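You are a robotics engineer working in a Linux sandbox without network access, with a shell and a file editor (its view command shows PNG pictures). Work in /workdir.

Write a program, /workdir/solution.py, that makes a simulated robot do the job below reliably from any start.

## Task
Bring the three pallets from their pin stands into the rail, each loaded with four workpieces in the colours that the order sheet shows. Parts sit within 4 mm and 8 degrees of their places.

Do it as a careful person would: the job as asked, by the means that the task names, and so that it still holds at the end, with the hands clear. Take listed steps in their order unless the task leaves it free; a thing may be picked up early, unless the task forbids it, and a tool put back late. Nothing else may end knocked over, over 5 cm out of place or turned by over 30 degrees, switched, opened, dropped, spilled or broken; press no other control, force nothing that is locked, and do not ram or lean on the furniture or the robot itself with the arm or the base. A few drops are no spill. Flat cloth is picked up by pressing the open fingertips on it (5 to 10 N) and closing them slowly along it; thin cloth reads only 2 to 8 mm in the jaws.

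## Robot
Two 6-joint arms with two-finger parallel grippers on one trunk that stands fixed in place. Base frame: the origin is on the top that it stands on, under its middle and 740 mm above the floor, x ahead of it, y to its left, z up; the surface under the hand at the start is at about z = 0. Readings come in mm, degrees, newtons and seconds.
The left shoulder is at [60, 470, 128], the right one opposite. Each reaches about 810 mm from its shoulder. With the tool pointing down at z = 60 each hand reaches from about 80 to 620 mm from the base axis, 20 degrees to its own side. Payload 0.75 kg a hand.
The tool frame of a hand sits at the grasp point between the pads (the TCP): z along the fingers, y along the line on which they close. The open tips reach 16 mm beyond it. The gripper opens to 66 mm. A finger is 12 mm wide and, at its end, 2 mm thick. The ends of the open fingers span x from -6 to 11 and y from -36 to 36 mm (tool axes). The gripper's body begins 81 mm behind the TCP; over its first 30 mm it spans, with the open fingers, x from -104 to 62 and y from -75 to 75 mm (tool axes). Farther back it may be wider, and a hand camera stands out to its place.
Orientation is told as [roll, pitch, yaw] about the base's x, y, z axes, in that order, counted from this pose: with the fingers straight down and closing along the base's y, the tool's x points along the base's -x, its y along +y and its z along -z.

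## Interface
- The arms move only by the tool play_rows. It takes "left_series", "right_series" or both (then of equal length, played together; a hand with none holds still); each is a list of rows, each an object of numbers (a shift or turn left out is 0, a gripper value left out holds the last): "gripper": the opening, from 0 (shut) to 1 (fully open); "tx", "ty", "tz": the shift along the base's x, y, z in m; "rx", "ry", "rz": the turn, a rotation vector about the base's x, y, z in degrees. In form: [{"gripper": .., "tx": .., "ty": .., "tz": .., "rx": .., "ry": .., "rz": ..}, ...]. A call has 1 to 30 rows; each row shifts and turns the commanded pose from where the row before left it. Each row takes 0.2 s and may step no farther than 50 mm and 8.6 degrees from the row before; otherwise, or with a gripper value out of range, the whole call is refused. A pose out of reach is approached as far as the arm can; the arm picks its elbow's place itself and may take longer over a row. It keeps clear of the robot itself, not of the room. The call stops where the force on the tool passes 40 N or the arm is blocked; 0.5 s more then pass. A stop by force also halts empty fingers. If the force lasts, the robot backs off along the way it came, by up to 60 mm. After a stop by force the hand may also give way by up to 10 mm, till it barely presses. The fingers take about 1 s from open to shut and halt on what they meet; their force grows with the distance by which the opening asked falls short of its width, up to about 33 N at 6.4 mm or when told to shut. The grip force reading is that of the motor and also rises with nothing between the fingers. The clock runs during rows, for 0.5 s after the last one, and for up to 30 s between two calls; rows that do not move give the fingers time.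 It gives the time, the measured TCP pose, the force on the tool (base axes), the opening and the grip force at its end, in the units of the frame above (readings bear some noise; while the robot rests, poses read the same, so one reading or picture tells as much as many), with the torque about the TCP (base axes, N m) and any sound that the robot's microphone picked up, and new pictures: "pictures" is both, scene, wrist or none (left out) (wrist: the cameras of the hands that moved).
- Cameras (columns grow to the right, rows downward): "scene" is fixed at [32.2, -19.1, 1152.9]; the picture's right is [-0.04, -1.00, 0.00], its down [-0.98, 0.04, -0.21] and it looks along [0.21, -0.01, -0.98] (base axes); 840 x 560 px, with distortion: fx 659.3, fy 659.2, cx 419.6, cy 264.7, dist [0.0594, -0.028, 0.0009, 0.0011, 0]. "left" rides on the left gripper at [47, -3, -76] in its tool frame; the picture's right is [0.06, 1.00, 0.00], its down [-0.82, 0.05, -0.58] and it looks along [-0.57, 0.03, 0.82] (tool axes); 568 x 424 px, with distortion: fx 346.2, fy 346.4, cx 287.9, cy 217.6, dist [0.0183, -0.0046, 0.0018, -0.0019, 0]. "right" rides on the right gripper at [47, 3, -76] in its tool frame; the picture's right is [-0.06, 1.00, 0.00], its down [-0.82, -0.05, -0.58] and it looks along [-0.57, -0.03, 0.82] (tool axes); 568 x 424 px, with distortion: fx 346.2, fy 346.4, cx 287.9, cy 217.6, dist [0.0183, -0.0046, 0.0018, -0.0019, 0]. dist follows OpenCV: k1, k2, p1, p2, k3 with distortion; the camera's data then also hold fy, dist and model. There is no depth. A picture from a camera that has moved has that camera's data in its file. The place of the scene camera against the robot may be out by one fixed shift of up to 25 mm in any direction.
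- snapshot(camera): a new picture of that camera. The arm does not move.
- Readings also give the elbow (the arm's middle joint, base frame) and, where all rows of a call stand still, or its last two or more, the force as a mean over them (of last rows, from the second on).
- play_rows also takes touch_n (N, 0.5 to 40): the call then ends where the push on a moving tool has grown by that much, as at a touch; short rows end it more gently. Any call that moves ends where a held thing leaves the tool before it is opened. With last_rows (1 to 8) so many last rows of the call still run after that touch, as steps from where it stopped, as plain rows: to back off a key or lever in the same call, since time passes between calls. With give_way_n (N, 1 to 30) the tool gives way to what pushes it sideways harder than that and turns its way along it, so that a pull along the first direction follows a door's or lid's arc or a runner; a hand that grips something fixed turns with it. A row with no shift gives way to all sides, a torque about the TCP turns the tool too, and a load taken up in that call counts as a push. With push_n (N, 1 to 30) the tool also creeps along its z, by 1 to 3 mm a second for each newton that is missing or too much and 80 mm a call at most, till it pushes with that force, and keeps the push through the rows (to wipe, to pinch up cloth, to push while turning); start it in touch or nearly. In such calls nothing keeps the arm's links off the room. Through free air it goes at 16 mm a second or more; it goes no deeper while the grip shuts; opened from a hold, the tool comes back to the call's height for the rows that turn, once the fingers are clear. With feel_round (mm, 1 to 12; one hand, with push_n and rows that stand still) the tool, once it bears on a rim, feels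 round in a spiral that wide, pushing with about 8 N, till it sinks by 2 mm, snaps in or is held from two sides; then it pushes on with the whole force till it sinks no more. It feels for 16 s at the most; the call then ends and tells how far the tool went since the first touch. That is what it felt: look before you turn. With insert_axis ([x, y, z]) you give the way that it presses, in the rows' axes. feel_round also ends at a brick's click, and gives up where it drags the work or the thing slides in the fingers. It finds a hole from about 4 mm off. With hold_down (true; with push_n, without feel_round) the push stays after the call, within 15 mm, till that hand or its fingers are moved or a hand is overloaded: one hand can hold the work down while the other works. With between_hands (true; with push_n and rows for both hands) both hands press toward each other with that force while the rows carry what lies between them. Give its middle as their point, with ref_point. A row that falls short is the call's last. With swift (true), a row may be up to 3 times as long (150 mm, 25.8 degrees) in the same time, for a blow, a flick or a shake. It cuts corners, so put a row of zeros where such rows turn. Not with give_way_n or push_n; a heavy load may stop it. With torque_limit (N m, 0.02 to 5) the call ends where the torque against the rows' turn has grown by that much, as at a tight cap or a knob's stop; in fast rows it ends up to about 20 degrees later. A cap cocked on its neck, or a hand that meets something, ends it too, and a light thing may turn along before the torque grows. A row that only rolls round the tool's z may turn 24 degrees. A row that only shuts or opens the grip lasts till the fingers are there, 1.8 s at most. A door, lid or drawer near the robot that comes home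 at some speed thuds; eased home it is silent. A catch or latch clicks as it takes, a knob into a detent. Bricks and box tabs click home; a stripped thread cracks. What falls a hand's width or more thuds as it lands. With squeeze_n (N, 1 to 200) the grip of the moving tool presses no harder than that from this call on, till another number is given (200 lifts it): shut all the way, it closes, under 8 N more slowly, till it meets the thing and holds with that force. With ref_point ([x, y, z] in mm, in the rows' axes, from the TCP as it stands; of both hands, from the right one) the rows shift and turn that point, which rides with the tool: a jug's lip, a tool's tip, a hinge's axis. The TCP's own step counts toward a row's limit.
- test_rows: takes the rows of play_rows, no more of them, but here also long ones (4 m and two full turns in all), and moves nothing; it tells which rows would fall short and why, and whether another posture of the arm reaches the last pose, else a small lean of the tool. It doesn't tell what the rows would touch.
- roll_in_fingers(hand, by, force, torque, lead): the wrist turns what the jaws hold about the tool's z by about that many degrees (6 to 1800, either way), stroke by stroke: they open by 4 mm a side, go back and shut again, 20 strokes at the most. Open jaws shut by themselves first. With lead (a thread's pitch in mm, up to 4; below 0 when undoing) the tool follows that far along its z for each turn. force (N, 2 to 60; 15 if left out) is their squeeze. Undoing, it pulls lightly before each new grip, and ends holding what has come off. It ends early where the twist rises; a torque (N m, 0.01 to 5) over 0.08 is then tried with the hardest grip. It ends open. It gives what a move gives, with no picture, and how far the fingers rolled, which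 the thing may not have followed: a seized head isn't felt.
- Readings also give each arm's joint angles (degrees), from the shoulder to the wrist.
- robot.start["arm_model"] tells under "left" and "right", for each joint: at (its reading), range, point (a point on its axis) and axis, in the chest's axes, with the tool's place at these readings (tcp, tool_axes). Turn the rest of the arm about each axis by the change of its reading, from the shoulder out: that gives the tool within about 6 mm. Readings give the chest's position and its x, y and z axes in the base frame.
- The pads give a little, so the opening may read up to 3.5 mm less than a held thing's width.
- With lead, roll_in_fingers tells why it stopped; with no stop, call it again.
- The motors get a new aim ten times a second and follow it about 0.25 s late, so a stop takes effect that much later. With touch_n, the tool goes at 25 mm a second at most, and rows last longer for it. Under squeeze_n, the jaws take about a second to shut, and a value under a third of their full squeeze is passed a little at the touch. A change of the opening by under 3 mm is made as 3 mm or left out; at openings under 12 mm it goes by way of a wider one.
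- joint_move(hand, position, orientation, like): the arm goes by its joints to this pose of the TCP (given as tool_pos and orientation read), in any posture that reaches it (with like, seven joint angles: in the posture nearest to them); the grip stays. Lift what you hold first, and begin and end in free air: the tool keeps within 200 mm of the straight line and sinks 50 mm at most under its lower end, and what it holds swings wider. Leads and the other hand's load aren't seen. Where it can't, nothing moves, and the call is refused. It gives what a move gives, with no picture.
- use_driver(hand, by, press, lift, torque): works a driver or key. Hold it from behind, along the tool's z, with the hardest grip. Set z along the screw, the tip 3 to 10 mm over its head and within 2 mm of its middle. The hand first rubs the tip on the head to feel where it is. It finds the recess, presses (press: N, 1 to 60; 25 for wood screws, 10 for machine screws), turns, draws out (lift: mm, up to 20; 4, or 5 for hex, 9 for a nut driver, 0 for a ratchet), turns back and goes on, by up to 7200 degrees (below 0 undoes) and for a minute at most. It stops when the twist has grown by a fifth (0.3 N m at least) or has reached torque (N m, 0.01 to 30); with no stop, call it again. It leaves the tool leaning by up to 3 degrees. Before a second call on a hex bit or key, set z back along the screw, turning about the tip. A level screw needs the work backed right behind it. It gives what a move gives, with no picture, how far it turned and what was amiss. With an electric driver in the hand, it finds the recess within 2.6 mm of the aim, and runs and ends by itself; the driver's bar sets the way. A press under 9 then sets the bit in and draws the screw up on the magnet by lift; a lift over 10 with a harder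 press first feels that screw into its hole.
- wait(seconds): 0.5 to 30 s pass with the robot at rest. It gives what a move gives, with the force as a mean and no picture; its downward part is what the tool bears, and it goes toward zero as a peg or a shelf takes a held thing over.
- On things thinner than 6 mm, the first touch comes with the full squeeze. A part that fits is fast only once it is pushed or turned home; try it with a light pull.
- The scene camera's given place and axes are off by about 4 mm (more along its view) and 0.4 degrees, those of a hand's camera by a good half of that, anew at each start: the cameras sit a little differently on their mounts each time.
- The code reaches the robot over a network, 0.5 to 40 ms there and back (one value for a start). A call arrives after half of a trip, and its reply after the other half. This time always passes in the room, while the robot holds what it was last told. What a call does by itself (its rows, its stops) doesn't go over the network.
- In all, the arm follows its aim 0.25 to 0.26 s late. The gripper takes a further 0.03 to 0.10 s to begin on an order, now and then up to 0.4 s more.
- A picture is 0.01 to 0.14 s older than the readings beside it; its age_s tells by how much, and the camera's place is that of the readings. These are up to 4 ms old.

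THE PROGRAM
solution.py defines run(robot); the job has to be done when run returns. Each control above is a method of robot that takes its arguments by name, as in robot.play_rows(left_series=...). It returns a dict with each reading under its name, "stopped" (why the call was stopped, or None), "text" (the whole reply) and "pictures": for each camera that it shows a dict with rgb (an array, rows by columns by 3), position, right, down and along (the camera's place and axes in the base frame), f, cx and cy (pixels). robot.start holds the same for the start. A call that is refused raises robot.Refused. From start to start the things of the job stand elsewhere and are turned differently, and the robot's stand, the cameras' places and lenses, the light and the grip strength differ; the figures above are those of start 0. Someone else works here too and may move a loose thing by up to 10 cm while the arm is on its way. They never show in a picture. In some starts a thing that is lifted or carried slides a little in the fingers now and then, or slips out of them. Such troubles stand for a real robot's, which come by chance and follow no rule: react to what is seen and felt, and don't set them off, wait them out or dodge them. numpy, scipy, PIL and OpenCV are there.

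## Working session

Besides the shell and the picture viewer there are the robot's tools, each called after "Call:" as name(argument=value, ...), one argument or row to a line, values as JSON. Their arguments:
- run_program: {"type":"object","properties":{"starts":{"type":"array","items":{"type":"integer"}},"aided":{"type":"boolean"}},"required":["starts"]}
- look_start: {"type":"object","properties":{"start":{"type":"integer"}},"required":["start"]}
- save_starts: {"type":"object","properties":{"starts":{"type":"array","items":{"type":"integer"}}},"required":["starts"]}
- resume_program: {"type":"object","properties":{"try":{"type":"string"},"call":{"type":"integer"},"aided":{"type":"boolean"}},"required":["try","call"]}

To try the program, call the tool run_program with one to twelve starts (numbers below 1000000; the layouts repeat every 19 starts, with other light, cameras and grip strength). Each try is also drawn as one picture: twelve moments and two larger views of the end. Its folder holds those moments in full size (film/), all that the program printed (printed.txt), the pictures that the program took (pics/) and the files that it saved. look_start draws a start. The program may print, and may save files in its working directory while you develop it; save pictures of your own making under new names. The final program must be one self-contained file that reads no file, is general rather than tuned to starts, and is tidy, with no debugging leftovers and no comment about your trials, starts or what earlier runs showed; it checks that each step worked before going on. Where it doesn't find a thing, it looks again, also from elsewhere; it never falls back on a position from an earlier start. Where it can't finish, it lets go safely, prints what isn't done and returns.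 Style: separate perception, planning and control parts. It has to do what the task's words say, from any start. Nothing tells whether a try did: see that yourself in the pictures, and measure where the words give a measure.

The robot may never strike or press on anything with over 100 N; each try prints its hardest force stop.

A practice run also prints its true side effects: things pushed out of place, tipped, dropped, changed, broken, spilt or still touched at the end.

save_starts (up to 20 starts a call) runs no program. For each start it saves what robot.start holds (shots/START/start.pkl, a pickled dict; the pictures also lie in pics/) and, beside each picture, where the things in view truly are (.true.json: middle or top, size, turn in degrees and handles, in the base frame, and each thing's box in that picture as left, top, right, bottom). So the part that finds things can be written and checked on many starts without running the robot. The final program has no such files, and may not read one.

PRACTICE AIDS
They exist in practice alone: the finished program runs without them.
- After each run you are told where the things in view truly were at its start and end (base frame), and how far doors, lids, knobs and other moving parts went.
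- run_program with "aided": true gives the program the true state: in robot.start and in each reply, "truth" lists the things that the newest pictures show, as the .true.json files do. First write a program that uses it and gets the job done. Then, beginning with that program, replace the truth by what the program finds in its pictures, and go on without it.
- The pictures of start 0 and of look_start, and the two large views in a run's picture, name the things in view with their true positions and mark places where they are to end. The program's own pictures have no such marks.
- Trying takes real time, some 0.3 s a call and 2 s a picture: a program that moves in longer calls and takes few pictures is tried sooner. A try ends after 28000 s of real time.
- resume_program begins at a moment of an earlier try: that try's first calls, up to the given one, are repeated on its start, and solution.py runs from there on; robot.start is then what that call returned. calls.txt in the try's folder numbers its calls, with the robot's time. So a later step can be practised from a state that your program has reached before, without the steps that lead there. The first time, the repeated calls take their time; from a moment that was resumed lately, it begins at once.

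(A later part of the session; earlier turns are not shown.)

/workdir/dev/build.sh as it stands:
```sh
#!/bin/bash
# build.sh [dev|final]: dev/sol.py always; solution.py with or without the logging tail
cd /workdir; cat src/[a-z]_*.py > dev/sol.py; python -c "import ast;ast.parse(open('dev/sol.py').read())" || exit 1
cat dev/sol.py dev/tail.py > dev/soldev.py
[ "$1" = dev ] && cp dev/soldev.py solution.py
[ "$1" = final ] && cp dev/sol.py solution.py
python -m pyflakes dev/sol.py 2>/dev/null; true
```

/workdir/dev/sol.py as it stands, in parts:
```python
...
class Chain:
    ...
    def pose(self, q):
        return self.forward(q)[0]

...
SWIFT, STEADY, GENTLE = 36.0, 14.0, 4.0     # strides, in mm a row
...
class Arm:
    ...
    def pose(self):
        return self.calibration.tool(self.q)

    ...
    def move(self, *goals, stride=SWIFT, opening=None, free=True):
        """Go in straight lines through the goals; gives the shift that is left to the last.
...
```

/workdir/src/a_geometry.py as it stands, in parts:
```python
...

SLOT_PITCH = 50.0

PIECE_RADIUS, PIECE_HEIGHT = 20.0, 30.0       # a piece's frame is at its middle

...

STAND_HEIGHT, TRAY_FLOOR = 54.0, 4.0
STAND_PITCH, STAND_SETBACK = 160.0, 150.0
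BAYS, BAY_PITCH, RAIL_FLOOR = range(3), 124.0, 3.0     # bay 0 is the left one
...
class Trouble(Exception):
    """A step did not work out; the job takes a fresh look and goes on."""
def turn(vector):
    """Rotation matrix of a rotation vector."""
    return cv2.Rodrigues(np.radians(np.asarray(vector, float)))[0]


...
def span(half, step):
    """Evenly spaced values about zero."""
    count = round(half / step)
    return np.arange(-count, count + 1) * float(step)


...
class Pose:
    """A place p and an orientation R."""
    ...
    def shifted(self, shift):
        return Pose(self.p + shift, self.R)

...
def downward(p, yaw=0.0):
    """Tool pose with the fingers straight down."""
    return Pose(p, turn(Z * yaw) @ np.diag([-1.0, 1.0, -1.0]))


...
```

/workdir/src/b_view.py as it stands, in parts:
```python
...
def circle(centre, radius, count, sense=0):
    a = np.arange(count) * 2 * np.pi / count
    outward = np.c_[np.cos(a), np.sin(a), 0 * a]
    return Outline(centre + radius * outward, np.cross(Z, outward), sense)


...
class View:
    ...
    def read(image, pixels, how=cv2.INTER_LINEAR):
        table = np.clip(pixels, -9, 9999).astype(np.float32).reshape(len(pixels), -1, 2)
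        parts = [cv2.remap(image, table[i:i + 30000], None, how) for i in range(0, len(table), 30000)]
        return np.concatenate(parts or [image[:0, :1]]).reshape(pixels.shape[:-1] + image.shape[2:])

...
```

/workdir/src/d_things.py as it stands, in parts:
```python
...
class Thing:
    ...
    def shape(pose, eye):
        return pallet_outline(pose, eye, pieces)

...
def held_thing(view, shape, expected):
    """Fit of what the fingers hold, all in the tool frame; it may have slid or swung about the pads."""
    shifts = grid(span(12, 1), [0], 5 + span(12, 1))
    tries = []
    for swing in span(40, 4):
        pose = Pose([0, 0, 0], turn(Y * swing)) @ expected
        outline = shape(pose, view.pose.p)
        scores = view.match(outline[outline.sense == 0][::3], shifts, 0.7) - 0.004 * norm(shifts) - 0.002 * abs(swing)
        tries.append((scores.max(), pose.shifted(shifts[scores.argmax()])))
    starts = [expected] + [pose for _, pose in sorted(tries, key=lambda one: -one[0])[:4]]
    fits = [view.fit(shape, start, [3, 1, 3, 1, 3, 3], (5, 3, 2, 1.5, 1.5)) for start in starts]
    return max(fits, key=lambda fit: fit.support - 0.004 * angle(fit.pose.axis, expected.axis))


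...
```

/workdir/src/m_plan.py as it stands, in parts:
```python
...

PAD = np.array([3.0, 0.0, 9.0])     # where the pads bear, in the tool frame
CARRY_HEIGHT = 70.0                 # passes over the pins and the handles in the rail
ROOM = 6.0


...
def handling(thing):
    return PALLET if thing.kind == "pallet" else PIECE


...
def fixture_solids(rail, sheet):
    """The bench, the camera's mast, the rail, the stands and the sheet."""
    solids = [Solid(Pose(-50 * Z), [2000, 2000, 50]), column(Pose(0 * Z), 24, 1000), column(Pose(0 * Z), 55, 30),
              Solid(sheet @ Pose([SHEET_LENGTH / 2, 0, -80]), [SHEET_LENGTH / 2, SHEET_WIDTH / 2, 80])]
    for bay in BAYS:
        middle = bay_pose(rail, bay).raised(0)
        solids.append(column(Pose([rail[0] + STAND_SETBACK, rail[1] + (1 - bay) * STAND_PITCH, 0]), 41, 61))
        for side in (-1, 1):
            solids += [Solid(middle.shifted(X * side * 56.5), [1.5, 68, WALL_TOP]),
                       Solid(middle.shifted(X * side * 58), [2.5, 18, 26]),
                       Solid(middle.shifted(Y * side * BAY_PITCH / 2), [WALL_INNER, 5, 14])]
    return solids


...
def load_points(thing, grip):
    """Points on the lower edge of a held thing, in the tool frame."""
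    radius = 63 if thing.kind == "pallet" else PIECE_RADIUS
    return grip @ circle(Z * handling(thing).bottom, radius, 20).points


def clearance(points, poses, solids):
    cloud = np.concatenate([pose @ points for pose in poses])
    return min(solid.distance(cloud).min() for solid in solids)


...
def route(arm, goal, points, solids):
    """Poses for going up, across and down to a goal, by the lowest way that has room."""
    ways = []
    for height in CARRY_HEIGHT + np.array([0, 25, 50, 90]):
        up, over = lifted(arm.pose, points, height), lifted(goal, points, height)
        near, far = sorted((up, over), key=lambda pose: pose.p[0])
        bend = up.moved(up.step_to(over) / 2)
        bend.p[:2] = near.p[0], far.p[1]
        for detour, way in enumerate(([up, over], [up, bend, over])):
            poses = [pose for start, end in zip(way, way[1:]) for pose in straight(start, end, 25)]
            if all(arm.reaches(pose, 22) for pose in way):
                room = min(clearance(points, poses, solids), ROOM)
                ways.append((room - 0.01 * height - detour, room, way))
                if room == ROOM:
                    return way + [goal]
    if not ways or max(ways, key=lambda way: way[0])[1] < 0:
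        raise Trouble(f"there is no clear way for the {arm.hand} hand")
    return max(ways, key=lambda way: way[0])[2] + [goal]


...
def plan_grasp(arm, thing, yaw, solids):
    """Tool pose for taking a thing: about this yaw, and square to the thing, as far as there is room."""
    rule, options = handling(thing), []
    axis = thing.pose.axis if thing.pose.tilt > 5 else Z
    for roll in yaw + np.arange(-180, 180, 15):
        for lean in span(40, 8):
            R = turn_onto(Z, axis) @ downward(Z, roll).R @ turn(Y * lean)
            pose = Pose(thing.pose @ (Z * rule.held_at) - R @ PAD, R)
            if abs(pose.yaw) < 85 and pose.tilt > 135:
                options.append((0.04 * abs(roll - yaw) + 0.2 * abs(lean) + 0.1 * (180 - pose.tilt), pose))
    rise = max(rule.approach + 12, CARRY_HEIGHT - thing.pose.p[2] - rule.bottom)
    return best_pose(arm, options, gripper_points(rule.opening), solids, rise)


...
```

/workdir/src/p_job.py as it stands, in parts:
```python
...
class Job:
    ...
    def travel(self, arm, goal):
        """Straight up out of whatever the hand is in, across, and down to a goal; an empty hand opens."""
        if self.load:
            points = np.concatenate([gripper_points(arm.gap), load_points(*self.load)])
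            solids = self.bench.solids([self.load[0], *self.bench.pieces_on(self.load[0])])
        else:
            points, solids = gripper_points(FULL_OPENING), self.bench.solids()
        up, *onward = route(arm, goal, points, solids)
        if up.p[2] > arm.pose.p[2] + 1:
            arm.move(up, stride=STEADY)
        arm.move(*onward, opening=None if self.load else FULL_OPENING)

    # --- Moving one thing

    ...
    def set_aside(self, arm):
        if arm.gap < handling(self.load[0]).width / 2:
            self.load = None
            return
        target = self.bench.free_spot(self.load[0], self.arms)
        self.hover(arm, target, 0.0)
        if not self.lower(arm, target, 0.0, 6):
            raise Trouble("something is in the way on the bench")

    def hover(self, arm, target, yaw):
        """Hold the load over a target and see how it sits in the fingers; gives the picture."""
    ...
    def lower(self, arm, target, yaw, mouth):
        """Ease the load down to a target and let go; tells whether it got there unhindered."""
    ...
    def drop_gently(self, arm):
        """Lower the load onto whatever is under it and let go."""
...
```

View /workdir/tmp/a.png

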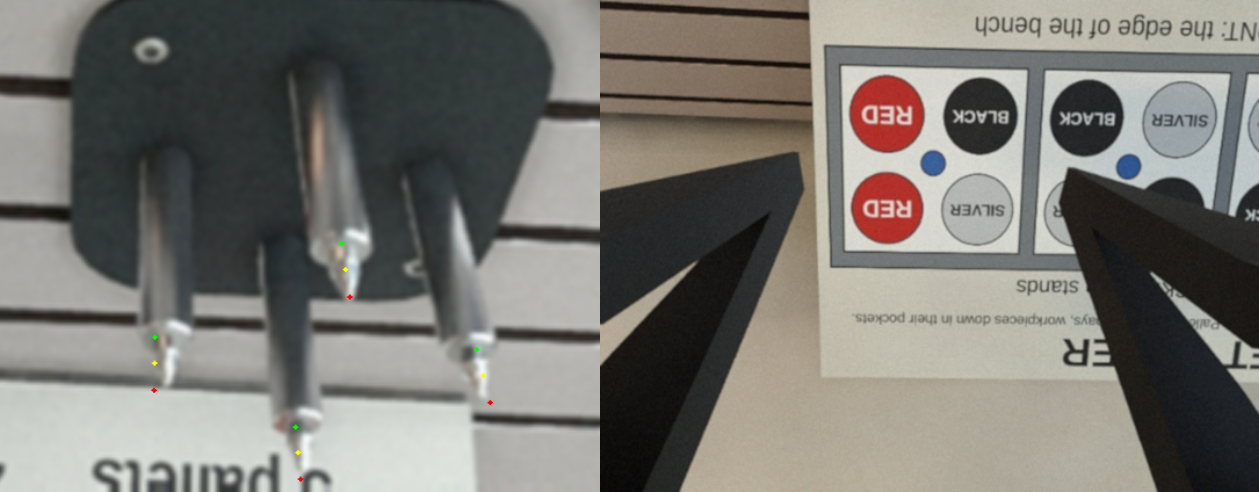

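```bash
cd /workdir; python - <<'E'
p='src/a_geometry.py'; s=open(p).read()
s=s.replace("STAND_HEIGHT, TRAY_FLOOR = 54.0, 4.0\nSTAND_PITCH, STAND_SETBACK = 160.0, 150.0","TRAY_FLOOR = 4.0\nSTAND_HEIGHT, STAND_PITCH, STAND_SETBACK = 54.0, 160.0, 150.0\nPIN_OFFSET, PIN_RADIUS, PIN_TOP = 36.0, 5.0, 66.0")
open(p,'w').write(s)
p='src/b_view.py'; s=open(p).read()
s=s.replace("reshape(len(pixels), -1, 2)\n        parts","reshape(-1, math.prod(pixels.shape[1:-1]), 2)\n        parts")
s=s.replace("math.prod(pixels.shape[1:-1])","int(np.prod(pixels.shape[1:-1]))")
open(p,'w').write(s)
p='src/m_plan.py'; s=open(p).read()
s=s.replace('''CARRY_HEIGHT = 70.0                 # passes over the pins and the handles in the rail
ROOM = 6.0
''','''CARRY_HEIGHT = 74.0                 # passes over the handles in the rail
ROOM, WAY_ROOM = 6.0, 14.0          # wanted round the gripper at rest, and on its way
''')
s=s.replace("STAND_PITCH, 0]), 41, 61))","STAND_PITCH, 0]),\n                             PIN_OFFSET + PIN_RADIUS, PIN_TOP))")
s=s.replace("np.array([0, 25, 50, 90])","np.array([0, 10, 25, 55, 90])")
s=s.replace('''room = min(clearance(points, poses, solids), ROOM)
                ways.append((room - 0.01 * height - detour, room, way))
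                if room == ROOM:''','''room = min(clearance(points, poses, solids), WAY_ROOM)
                ways.append((room - 0.01 * height - detour, room, way))
                if room == WAY_ROOM:''')
s=s.replace("rise = max(rule.approach + 12, CARRY_HEIGHT - thing","rise = max(rule.approach + 12, CARRY_HEIGHT + 10 - thing")
s=s.replace('''    return grip @ circle(Z * handling(thing).bottom, radius, 20).points''','''    return grip @ np.concatenate([circle(Z * handling(thing).bottom, r, 20).points for r in (radius / 2, radius)])''').replace("Points on the lower edge of a held thing","Points on the underside of a held thing")
open(p,'w').write(s)
p='src/p_job.py'; s=open(p).read()
s=s.replace('''            arm.move(up, stride=STEADY)
''','''            arm.move(up, stride=STEADY)
            if arm.pose.p[2] < up.p[2] - 4:
                arm.move(up, stride=STEADY)
''')
s=s.replace('''        self.hover(arm, target, 0.0)
        if not self.lower(arm, target, 0.0, 6):
            raise Trouble("something is in the way on the bench")
''','''        self.travel(arm, downward([*target.p[:2], max(arm.pose.p[2], 130)]))
        try:
            self.hover(arm, target, 0.0)
            if self.lower(arm, target, 0.0, 6):
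                return
        except Trouble as trouble:
            print("Putting it down by feel:", trouble)
        self.drop_gently(arm)
''')
open(p,'w').write(s)
p='src/d_things.py'; s=open(p).read()
s=s.replace("for swing in span(40, 4):","for swing in span(60, 4):").replace("pose = Pose([0, 0, 0], turn(Y * swing)) @ expected","pose = Pose(PAD, turn(Y * swing)) @ expected.shifted(-PAD)")
open(p,'w').write(s)
p='src/m_plan.py'; s=open(p).read()
s=s.replace("PAD = np.array([3.0, 0.0, 9.0])     # where the pads bear, in the tool frame\n","")
open(p,'w').write(s)
p='src/a_geometry.py'; s=open(p).read()
s=s.replace("SLOT_PITCH = 50.0\n","SLOT_PITCH = 50.0\nPAD = np.array([3.0, 0.0, 9.0])               # where the pads bear, in the tool frame\n")
open(p,'w').write(s)
E
cd dev; ./build.sh dev; (python mock.py "[3,8]" > ../tmp/m1.txt &  python mock.py "[13,17]" > ../tmp/m2.txt; wait); cat ../tmp/m1.txt ../tmp/m2.txt; grep -B1 -A22 "MOVE.*middle bay" ../tmp/dry3.txt | head -30 | cut -c1-100
```

```text
3 ['All three pallets are in the rail, loaded as the sheet shows.', 'real 16 cpu 16 calls 321 looks 58'] 15 [319 t551]    
8 ['All three pallets are in the rail, loaded as the sheet shows.', 'real 17 cpu 33 calls 321 looks 58'] 15 [319 t555]    
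13 ['All three pallets are in the rail, loaded as the sheet shows.', 'real 15 cpu 16 calls 321 looks 58'] 15 [319 t550]    
17 ['All three pallets are in the rail, loaded as the sheet shows.', 'real 16 cpu 31 calls 321 looks 58'] 15 [319 t561]    
[31 t55]   miss 0.00 pallet [ 258.0  141.0    3.0]
[31 t55] MOVE left pallet [ 410.0   25.0   54.0] -> the middle bay
[32 t57]    mv travel l [ 213.0   17.0  153.0] left [ 0.0 -0.0  0.0] rot 0.0 gap 66.0 
[33 t58]    cal look True [ 0.0  0.0  0.0] [ 0.0  0.0  0.0] /10
[33 t58]   look sight_bay left cpu 0.0
[33 t58]    cal sight_bay True [ 0.0  0.0  0.0] [ 0.0  0.0  0.0] /10
[34 t60]    mv travel l [ 358.1   25.0  163.4] left [ 0.0 -0.0 -0.1] rot 0.0 gap 66.0 
[35 t61]    cal look True [ 0.0  0.0  0.0] [ 0.0  0.0  0.0] /10
[35 t61]   look examine left cpu 0.0
[35 t61]   miss inf pallet [ 410.0   25.0   54.0]
[36 t63]    mv pick l [ 406.2   25.0  144.9] left [-0.0 -0.0  0.0] rot 0.0 gap 34.0 
[37 t64]    mv pick l [ 407.8   25.0  133.1] left [-0.1 -0.0 -0.0] rot 0.0 gap 34.0 
[38 t66]    mv pick l [ 411.7   25.0  105.3] left [ 0.0 -0.0  0.1] rot 0.0 gap 34.0 F [0, 0, 0]
[39 t67]    grip 0 15.1
[40 t69]    mv travel l [ 411.7   25.0  135.2] left [-0.0  0.0 -0.0] rot 0.0 gap 15.1 
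[41 t71]    mv travel l [ 259.7   17.0  125.2] left [ 0.2 -0.0  0.1] rot 0.0 gap 15.1 
[42 t72]    cal look True [ 0.0  0.0  0.0] [ 0.0  0.0  0.0] /10
[42 t72]   look hover left cpu 0.0
[43 t74]    mv lower l [ 259.7   17.0   93.2] left [ 0.2  0.1 -0.0] rot 0.0 gap 15.1 
[44 t75]    mv lower l [ 259.7   17.0   86.2] left [ 0.2  0.1 -0.0] rot 0.0 gap 15.1 
[45 t77]    mv lower l [ 259.7   17.0   80.2] left [ 0.2 -0.0 -0.0] rot 0.0 gap 15.1 
[46 t78]    mv lower l [ 259.7   17.0   71.6] left [ 0.2  0.1  0.1] rot 0.0 gap 15.1 F [0, 0, 0]
[47 t79]    mv lower l [ 259.7   17.0   65.9] left [ 0.2  0.1  0.0] rot 0.0 gap 15.1 F [0, 0, 0]
[48 t81]    mv lower l [ 259.7   17.0   60.3] left [ 0.2  0.1  0.0] rot 0.0 gap 15.1 F [0, 0, 0]
--
[157 t266]   miss 0.00 silver [285.0 -80.0  21.0]
[157 t266] MOVE right black [ 323.0 -442.0   19.0] -> the front right pocket of the middle bay
[158 t267]    mv travel r [287.1 -77.9  90.5] left [-0.0 -0.0  0.0] rot 0.0 gap 66.0 
[159 t272]    mv travel r [ 325.1 -439.9   86.0] left [ 0.0  0.0 -0.0] rot 0.0 gap 66.0 
[160 t272]    cal look True [ 0.0  0.0  0.0] [ 0.0  0.0  0.0] /10
```

```bash
cd /workdir; ls; wc -l src/*.py; ls runs
```

```text
dev
pics
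runs
shots
solution.py
src
start0
tmp
  168 src/a_geometry.py
  199 src/b_view.py
  153 src/c_bench.py
  240 src/d_things.py
   59 src/e_survey.py
  142 src/g_model.py
  124 src/h_arm.py
  279 src/m_plan.py
  323 src/p_job.py
 1687 total
002_start17
003_start0
004_start0
005_start1
005_start5
006_start0
006_start14
006_start6
```

```bash
cd /workdir; cat src/a_geometry.py src/b_view.py
```

```text
"""Bring three pallets into the rail and load them as the order sheet shows.

Lengths are in mm and angles in degrees.  The world frame is the bench as the
scene camera sees it: z = 0 on its top, y along its slots.  Each arm learns
from its hand camera how its readings relate to that frame.

Parts: geometry, perception, control, planning, and the job that ties them up.
"""
import copy
from collections import Counter
from dataclasses import dataclass
from typing import NamedTuple

import cv2
import numpy as np
from scipy import ndimage
from scipy.optimize import least_squares, linear_sum_assignment

# =============================================================================
# Geometry
# =============================================================================

X, Y, Z = np.eye(3)

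SLOT_PITCH = 50.0
PAD = np.array([3.0, 0.0, 9.0])               # where the pads bear, in the tool frame

PIECE_RADIUS, PIECE_HEIGHT = 20.0, 30.0       # a piece's frame is at its middle

PALLET_HALF = 52.0                            # a pallet's frame is at its foot
POCKET_OFFSET, POCKET_RADIUS, HOLE_RADIUS = 27.0, 21.3, 10.8
POCKET_FLOOR, POCKET_RIM = 3.0, 14.3
SCREW_OFFSET = 45.0
HANDLE_RADIUS, HANDLE_TOP = 8.0, 56.0
CORNERS = ((1, 1), (1, -1), (-1, 1), (-1, -1))

TRAY_FLOOR = 4.0
STAND_HEIGHT, STAND_PITCH, STAND_SETBACK = 54.0, 160.0, 150.0
PIN_OFFSET, PIN_RADIUS, PIN_TOP = 36.0, 5.0, 66.0
BAYS, BAY_PITCH, RAIL_FLOOR = range(3), 124.0, 3.0     # bay 0 is the left one
WALL_INNER, WALL_OUTER, WALL_TOP = 55.0, 58.0, 20.0


class Trouble(Exception):
    """A step did not work out; the job takes a fresh look and goes on."""


def turn(vector):
    """Rotation matrix of a rotation vector."""
    return cv2.Rodrigues(np.radians(np.asarray(vector, float)))[0]


def turn_vector(matrix):
    return np.degrees(cv2.Rodrigues(matrix)[0].ravel())


def turn_onto(a, b):
    """The shortest turn that brings direction a onto direction b."""
    return turn(unit(np.cross(a, b)) * angle(a, b))


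def norm(v):
    return np.linalg.norm(v, axis=-1)


def apart(a, b):
    """Distance between two points as seen from above."""
    return norm(a[..., :2] - b[..., :2])


def unit(v):
    return v / np.maximum(norm(v), 1e-12)[..., None]


def angle(a, b):
    return np.degrees(np.arctan2(norm(np.cross(a, b)), a @ b))


def wrap(value, period):
    return (value + period / 2) % period - period / 2


def span(half, step):
    """Evenly spaced values about zero."""
    count = round(half / step)
    return np.arange(-count, count + 1) * float(step)


def grid(*axes):
    return np.stack(np.meshgrid(*axes, indexing="ij"), -1).reshape(-1, len(axes)).astype(float)


class Pose:
    """A place p and an orientation R."""

    def __init__(self, p, R=np.eye(3)):
        self.p, self.R = np.array(p, float), R

    def __matmul__(self, other):
        if isinstance(other, Pose):
            return Pose(self @ other.p, self.R @ other.R)
        return np.asarray(other, float) @ self.R.T + self.p

    def inverse(self):
        return Pose(-self.p @ self.R, self.R.T)

    def shifted(self, shift):
        return Pose(self.p + shift, self.R)

    def raised(self, height):
        return Pose([*self.p[:2], height], self.R)

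    def moved(self, step):
        """The pose after a step: a shift and a turn about its own origin."""
        return Pose(self.p + step[:3], turn(step[3:]) @ self.R)

    def step_to(self, other):
        return np.r_[other.p - self.p, turn_vector(other.R @ self.R.T)]

    @property
    def axis(self):
        return self.R[:, 2]

    @property
    def tilt(self):
        return angle(self.axis, Z)

    @property
    def yaw(self):
        return np.degrees(np.arctan2(-self.R[0, 1], self.R[1, 1]))


def upright(p, yaw=0.0):
    return Pose(p, turn(Z * yaw))


def downward(p, yaw=0.0):
    """Tool pose with the fingers straight down."""
    return Pose(p, turn(Z * yaw) @ np.diag([-1.0, 1.0, -1.0]))


def straight(start, goal, stride):
    """Poses on the straight way to a goal, at most a stride apart and closer at both ends."""
    step = start.step_to(goal)
    count = max(2, int(np.ceil(1.5 * max(norm(step[:3]), 6 * norm(step[3:])) / stride)))
    return [start.moved(step * s * s * (3 - 2 * s)) for s in np.arange(1, count + 1) / count]


def nearest_rotation(columns):
    u, _, vt = np.linalg.svd(np.array(columns, float).T)
    return u @ vt


def seat(pallet, corner):
    """Pose of a piece that is down in one of the pallet's pockets."""
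    return pallet @ Pose([*np.multiply(corner, POCKET_OFFSET), POCKET_FLOOR + PIECE_HEIGHT / 2])


def bay_pose(rail, bay):
    """Pose of a pallet that is flat in the middle of a bay."""
    return Pose(rail + Y * (1 - bay) * BAY_PITCH)


def squared(pose):
    """The same pallet, told with the quarter turn that is nearest to the rail's."""
    return pose @ upright([0, 0, 0], wrap(pose.yaw, 90) - pose.yaw)


# =============================================================================
# Perception: pictures, and outlines matched to them
# =============================================================================

class Outline:
    """Points on a thing's edges, each with the edge's direction and its sense.

    A sense of +1 or -1 tells which side is brighter; 0 leaves that open.
    """

    def __init__(self, points, directions, sense=0):
        self.points = points
        self.directions = np.broadcast_to(directions, points.shape)
        self.sense = np.broadcast_to(sense, len(points))

    def __len__(self):
        return len(self.points)

    def __getitem__(self, chosen):
        return Outline(self.points[chosen], self.directions[chosen], self.sense[chosen])

    def at(self, pose):
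        return Outline(pose @ self.points, self.directions @ pose.R.T, self.sense)

    def facing(self, eye):
        """For level, counter-clockwise edges: which have their outside turned to the eye."""
        return np.sum((eye - self.points) * np.cross(self.directions, Z), -1) > 0


def joined(parts):
    return Outline(*(np.concatenate([getattr(part, name) for part in parts])
                     for name in ("points", "directions", "sense")))


def line(start, end, count, sense=0):
    along = np.subtract(end, start, dtype=float)
    return Outline(start + np.outer((np.arange(count) + 0.5) / count, along), unit(along), sense)


def circle(centre, radius, count, sense=0):
    a = np.arange(count) * 2 * np.pi / count
    outward = np.c_[np.cos(a), np.sin(a), 0 * a]
    return Outline(centre + radius * outward, np.cross(Z, outward), sense)


def flanks(eye, radius, low, high, count):
    """The two lines where a cylinder about the z axis ends in the picture."""
    toward = unit(eye * [1, 1, 0])
    cos = min(radius / max(norm(eye[:2]), 1e-6), 1.0)
    feet = [radius * (cos * toward + side * np.sqrt(1 - cos ** 2) * np.cross(Z, toward)) for side in (-1, 1)]
    return joined([line(foot + Z * low, foot + Z * high, count if cos < 0.8 else 0) for foot in feet])


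def behind(points, eye, pose, radius, height):
    """Which points a cylinder hides from the eye."""
    local = pose.inverse()
    start, ray = local @ eye, local @ points - local @ eye
    ends = np.sort((np.array([[-height / 2], [height / 2]]) - start[2]) / (ray[:, 2] + 1e-9), axis=0)
    closest = -(ray[:, :2] @ start[:2]) / (np.sum(ray[:, :2] ** 2, -1) + 1e-9)
    reach = np.clip(closest, ends[0], np.minimum(ends[1], 1))
    return (ends[0] < 1) & (norm(start[:2] + reach[:, None] * ray[:, :2]) < radius)


@dataclass
class Fit:
    pose: Pose
    support: float      # share of the outline in sight that lies on an edge
    seen: float         # share of the outline that is in sight
    spread: np.ndarray  # standard deviation of the shift and the turn


class View:
    """A picture without its distortion, and the pose of the camera that took it."""

    def __init__(self, picture):
        self.K = np.array([[picture["f"], 0, picture["cx"]],
                           [0, picture.get("fy", picture["f"]), picture["cy"]], [0, 0, 1.0]])
        size = picture["rgb"].shape[1::-1]
        u, v = cv2.initUndistortRectifyMap(self.K, np.array(picture.get("dist", np.zeros(5)), float),
                                           None, self.K, size, cv2.CV_32FC1)
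        raw = cv2.remap(picture["rgb"].astype(np.float32), u, v, cv2.INTER_CUBIC, borderMode=cv2.BORDER_REPLICATE)
        self.rgb = np.maximum(cv2.GaussianBlur(raw, (0, 0), 0.8), 0)
        self.clear = ((u > 2) & (u < size[0] - 3) & (v > 2) & (v < size[1] - 3)).astype(np.uint8)
        self.pose = Pose(picture["position"], nearest_rotation([picture[k] for k in ("right", "down", "along")]))
        self._fields = {}

    def at(self, pose):
        view = copy.copy(self)
        view.pose = pose
        return view

    def _homogeneous(self, vectors):
        return vectors @ (self.pose.R @ self.K.T)

    def project(self, points):
        h = self._homogeneous(points - self.pose.p)
        return h[..., :2] / np.maximum(h[..., 2:], 1e-3)

    def rays(self, pixels):
        return np.concatenate([pixels, np.ones_like(pixels[..., :1])], -1) @ np.linalg.inv(self.K).T @ self.pose.R.T

    def scale(self, point):
        """Pixels per mm at a point."""
        return self.K[0, 0] / max((point - self.pose.p) @ self.pose.axis, 20.0)

    @staticmethod
    def read(image, pixels, how=cv2.INTER_LINEAR):
        table = np.clip(pixels, -9, 9999).astype(np.float32).reshape(-1, int(np.prod(pixels.shape[1:-1])), 2)
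        parts = [cv2.remap(image, table[i:i + 30000], None, how) for i in range(0, len(table), 30000)]
        return np.concatenate(parts or [image[:0, :1]]).reshape(pixels.shape[:-1] + image.shape[2:])

    def sees(self, points):
        return self.read(self.clear, self.project(points), cv2.INTER_NEAREST) > 0

    def colours(self, points):
        return self.read(self.rgb, self.project(points))

    def plan(self, xs, ys, z):
        """Brightness on a level grid, and where that is in sight."""
        points = grid(xs, ys, [z]).reshape(len(xs), len(ys), 3)
        return self.colours(points).mean(-1), self.sees(points)

    def _field(self, blur):
        """Edge direction at each pixel as a doubled angle, of length 1 where the edge is plain."""
        if blur not in self._fields:
            image = cv2.GaussianBlur(np.sqrt(self.rgb + 8), (0, 0), blur)
            gv, gu = np.gradient(image, axis=(0, 1))
            uu, vv, uv = (np.sum(a * b, -1) for a, b in ((gu, gu), (gv, gv), (gu, gv)))
            floor = 0.09 / np.hypot(blur, 0.8)
            self._fields[blur] = np.dstack([uu - vv, 2 * uv]) / (uu + vv + np.float32(floor ** 2))[..., None]
        return self._fields[blur]

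    def match(self, outline, shifts, step):
        """How well the outline meets edges under each of many shifts that lie a step apart."""
        blur = float(np.clip(round(step * self.scale(outline.points.mean(0)) * 0.9) / 2, 0.5, 4))
        field = self._field(blur) * self.clear[..., None]
        start = self._homogeneous(outline.points - self.pose.p).astype(np.float32)
        along = self._homogeneous(outline.directions).astype(np.float32)
        scores = []
        for i in range(0, len(shifts), 2000):
            h = start + self._homogeneous(shifts[i:i + 2000]).astype(np.float32)[:, None]
            pixels = h[..., :2] / np.maximum(h[..., 2:], 1e-3)
            tu, tv = (along[:, k] - pixels[..., k] * along[:, 2] for k in (0, 1))
            found = self.read(field, pixels)
            agree = (found[..., 0] * (tv * tv - tu * tu) - found[..., 1] * 2 * tu * tv) / (tu * tu + tv * tv + 1e-9)
            seen = self.read(self.clear, pixels, cv2.INTER_NEAREST).sum(1)
            scores.append(agree.sum(1) / np.maximum(seen, 0.6 * len(outline)))
        return np.concatenate(scores)

    def edges(self, outline, reach):
        """For each point the way across the edge, how far off the edge is, and whether there is one."""
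        pixels = self.project(outline.points)
        along = unit(self.project(outline.points + 0.1 * outline.directions) - pixels)
        across = np.c_[-along[:, 1], along[:, 0]]
        offsets = span(reach + 0.5, 0.25)
        band = pixels[:, None] + offsets[:, None] * across[:, None]
        profile = sum(self.read(self.rgb, band + side * along[:, None], cv2.INTER_CUBIC) for side in (-1, 0, 1)) / 3
        slope = profile[:, 4:] - profile[:, :-4]
        strength = np.where(outline.sense[:, None] == 0, norm(slope), outline.sense[:, None] * slope.sum(-1) / 3 ** 0.5)
        best = strength.argmax(1)
        found = (best > 0) & (best < strength.shape[1] - 1) & (strength.max(1) > 1.5 + 0.03 * profile.mean((1, 2)))
        return across, offsets[2 + best], found

    def fit(self, shape, pose, slack, reaches=(4, 3, 2, 2)):
        """Settle a shape on the picture's edges.

        shape(pose, eye) gives the outline in the world; slack tells how far
        the shift and the turn may be expected to go.
        """
        first, stiffness = pose, np.diag(np.asarray(slack, float) ** -2)
        for reach in reaches:
            whole = shape(pose, self.pose.p)
            outline = whole[self.sees(whole.points)]
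            if len(outline) < 8:
                return Fit(first, 0.0, 0.0, np.asarray(slack, float))
            across, offset, found = self.edges(outline, reach)
            pixels = self.project(outline.points)
            pull = np.stack([np.sum((self.project(outline.points + 0.01 * e) - pixels) * across, -1) * 100
                             for e in (X, Y, Z)], -1)
            slopes = np.c_[pull, np.radians(np.cross(outline.points - pose.p, pull))]
            step = np.zeros(6)
            for width in np.geomspace(reach, reach / 4, 6):
                weighted = slopes.T * (found / (1 + ((offset - slopes @ step) / width) ** 2))
                information = weighted @ slopes + stiffness
                step = np.linalg.solve(information, weighted @ offset - stiffness @ first.step_to(pose))
            pose = pose.moved(step)
        support = np.mean(found & (np.abs(offset - slopes @ step) < 0.8))
        return Fit(pose, support, len(outline) / len(whole), np.sqrt(np.diag(np.linalg.inv(information))))


def peaks(scores, places, spacing, count):
    """Indices of the best scores whose places lie apart from each other."""
    scores, chosen = scores.copy(), []
    while len(chosen) < count and scores.max() > 0:
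        chosen.append(int(scores.argmax()))
        scores[norm(places - places[chosen[-1]]) < spacing] = -1
    return chosen
```

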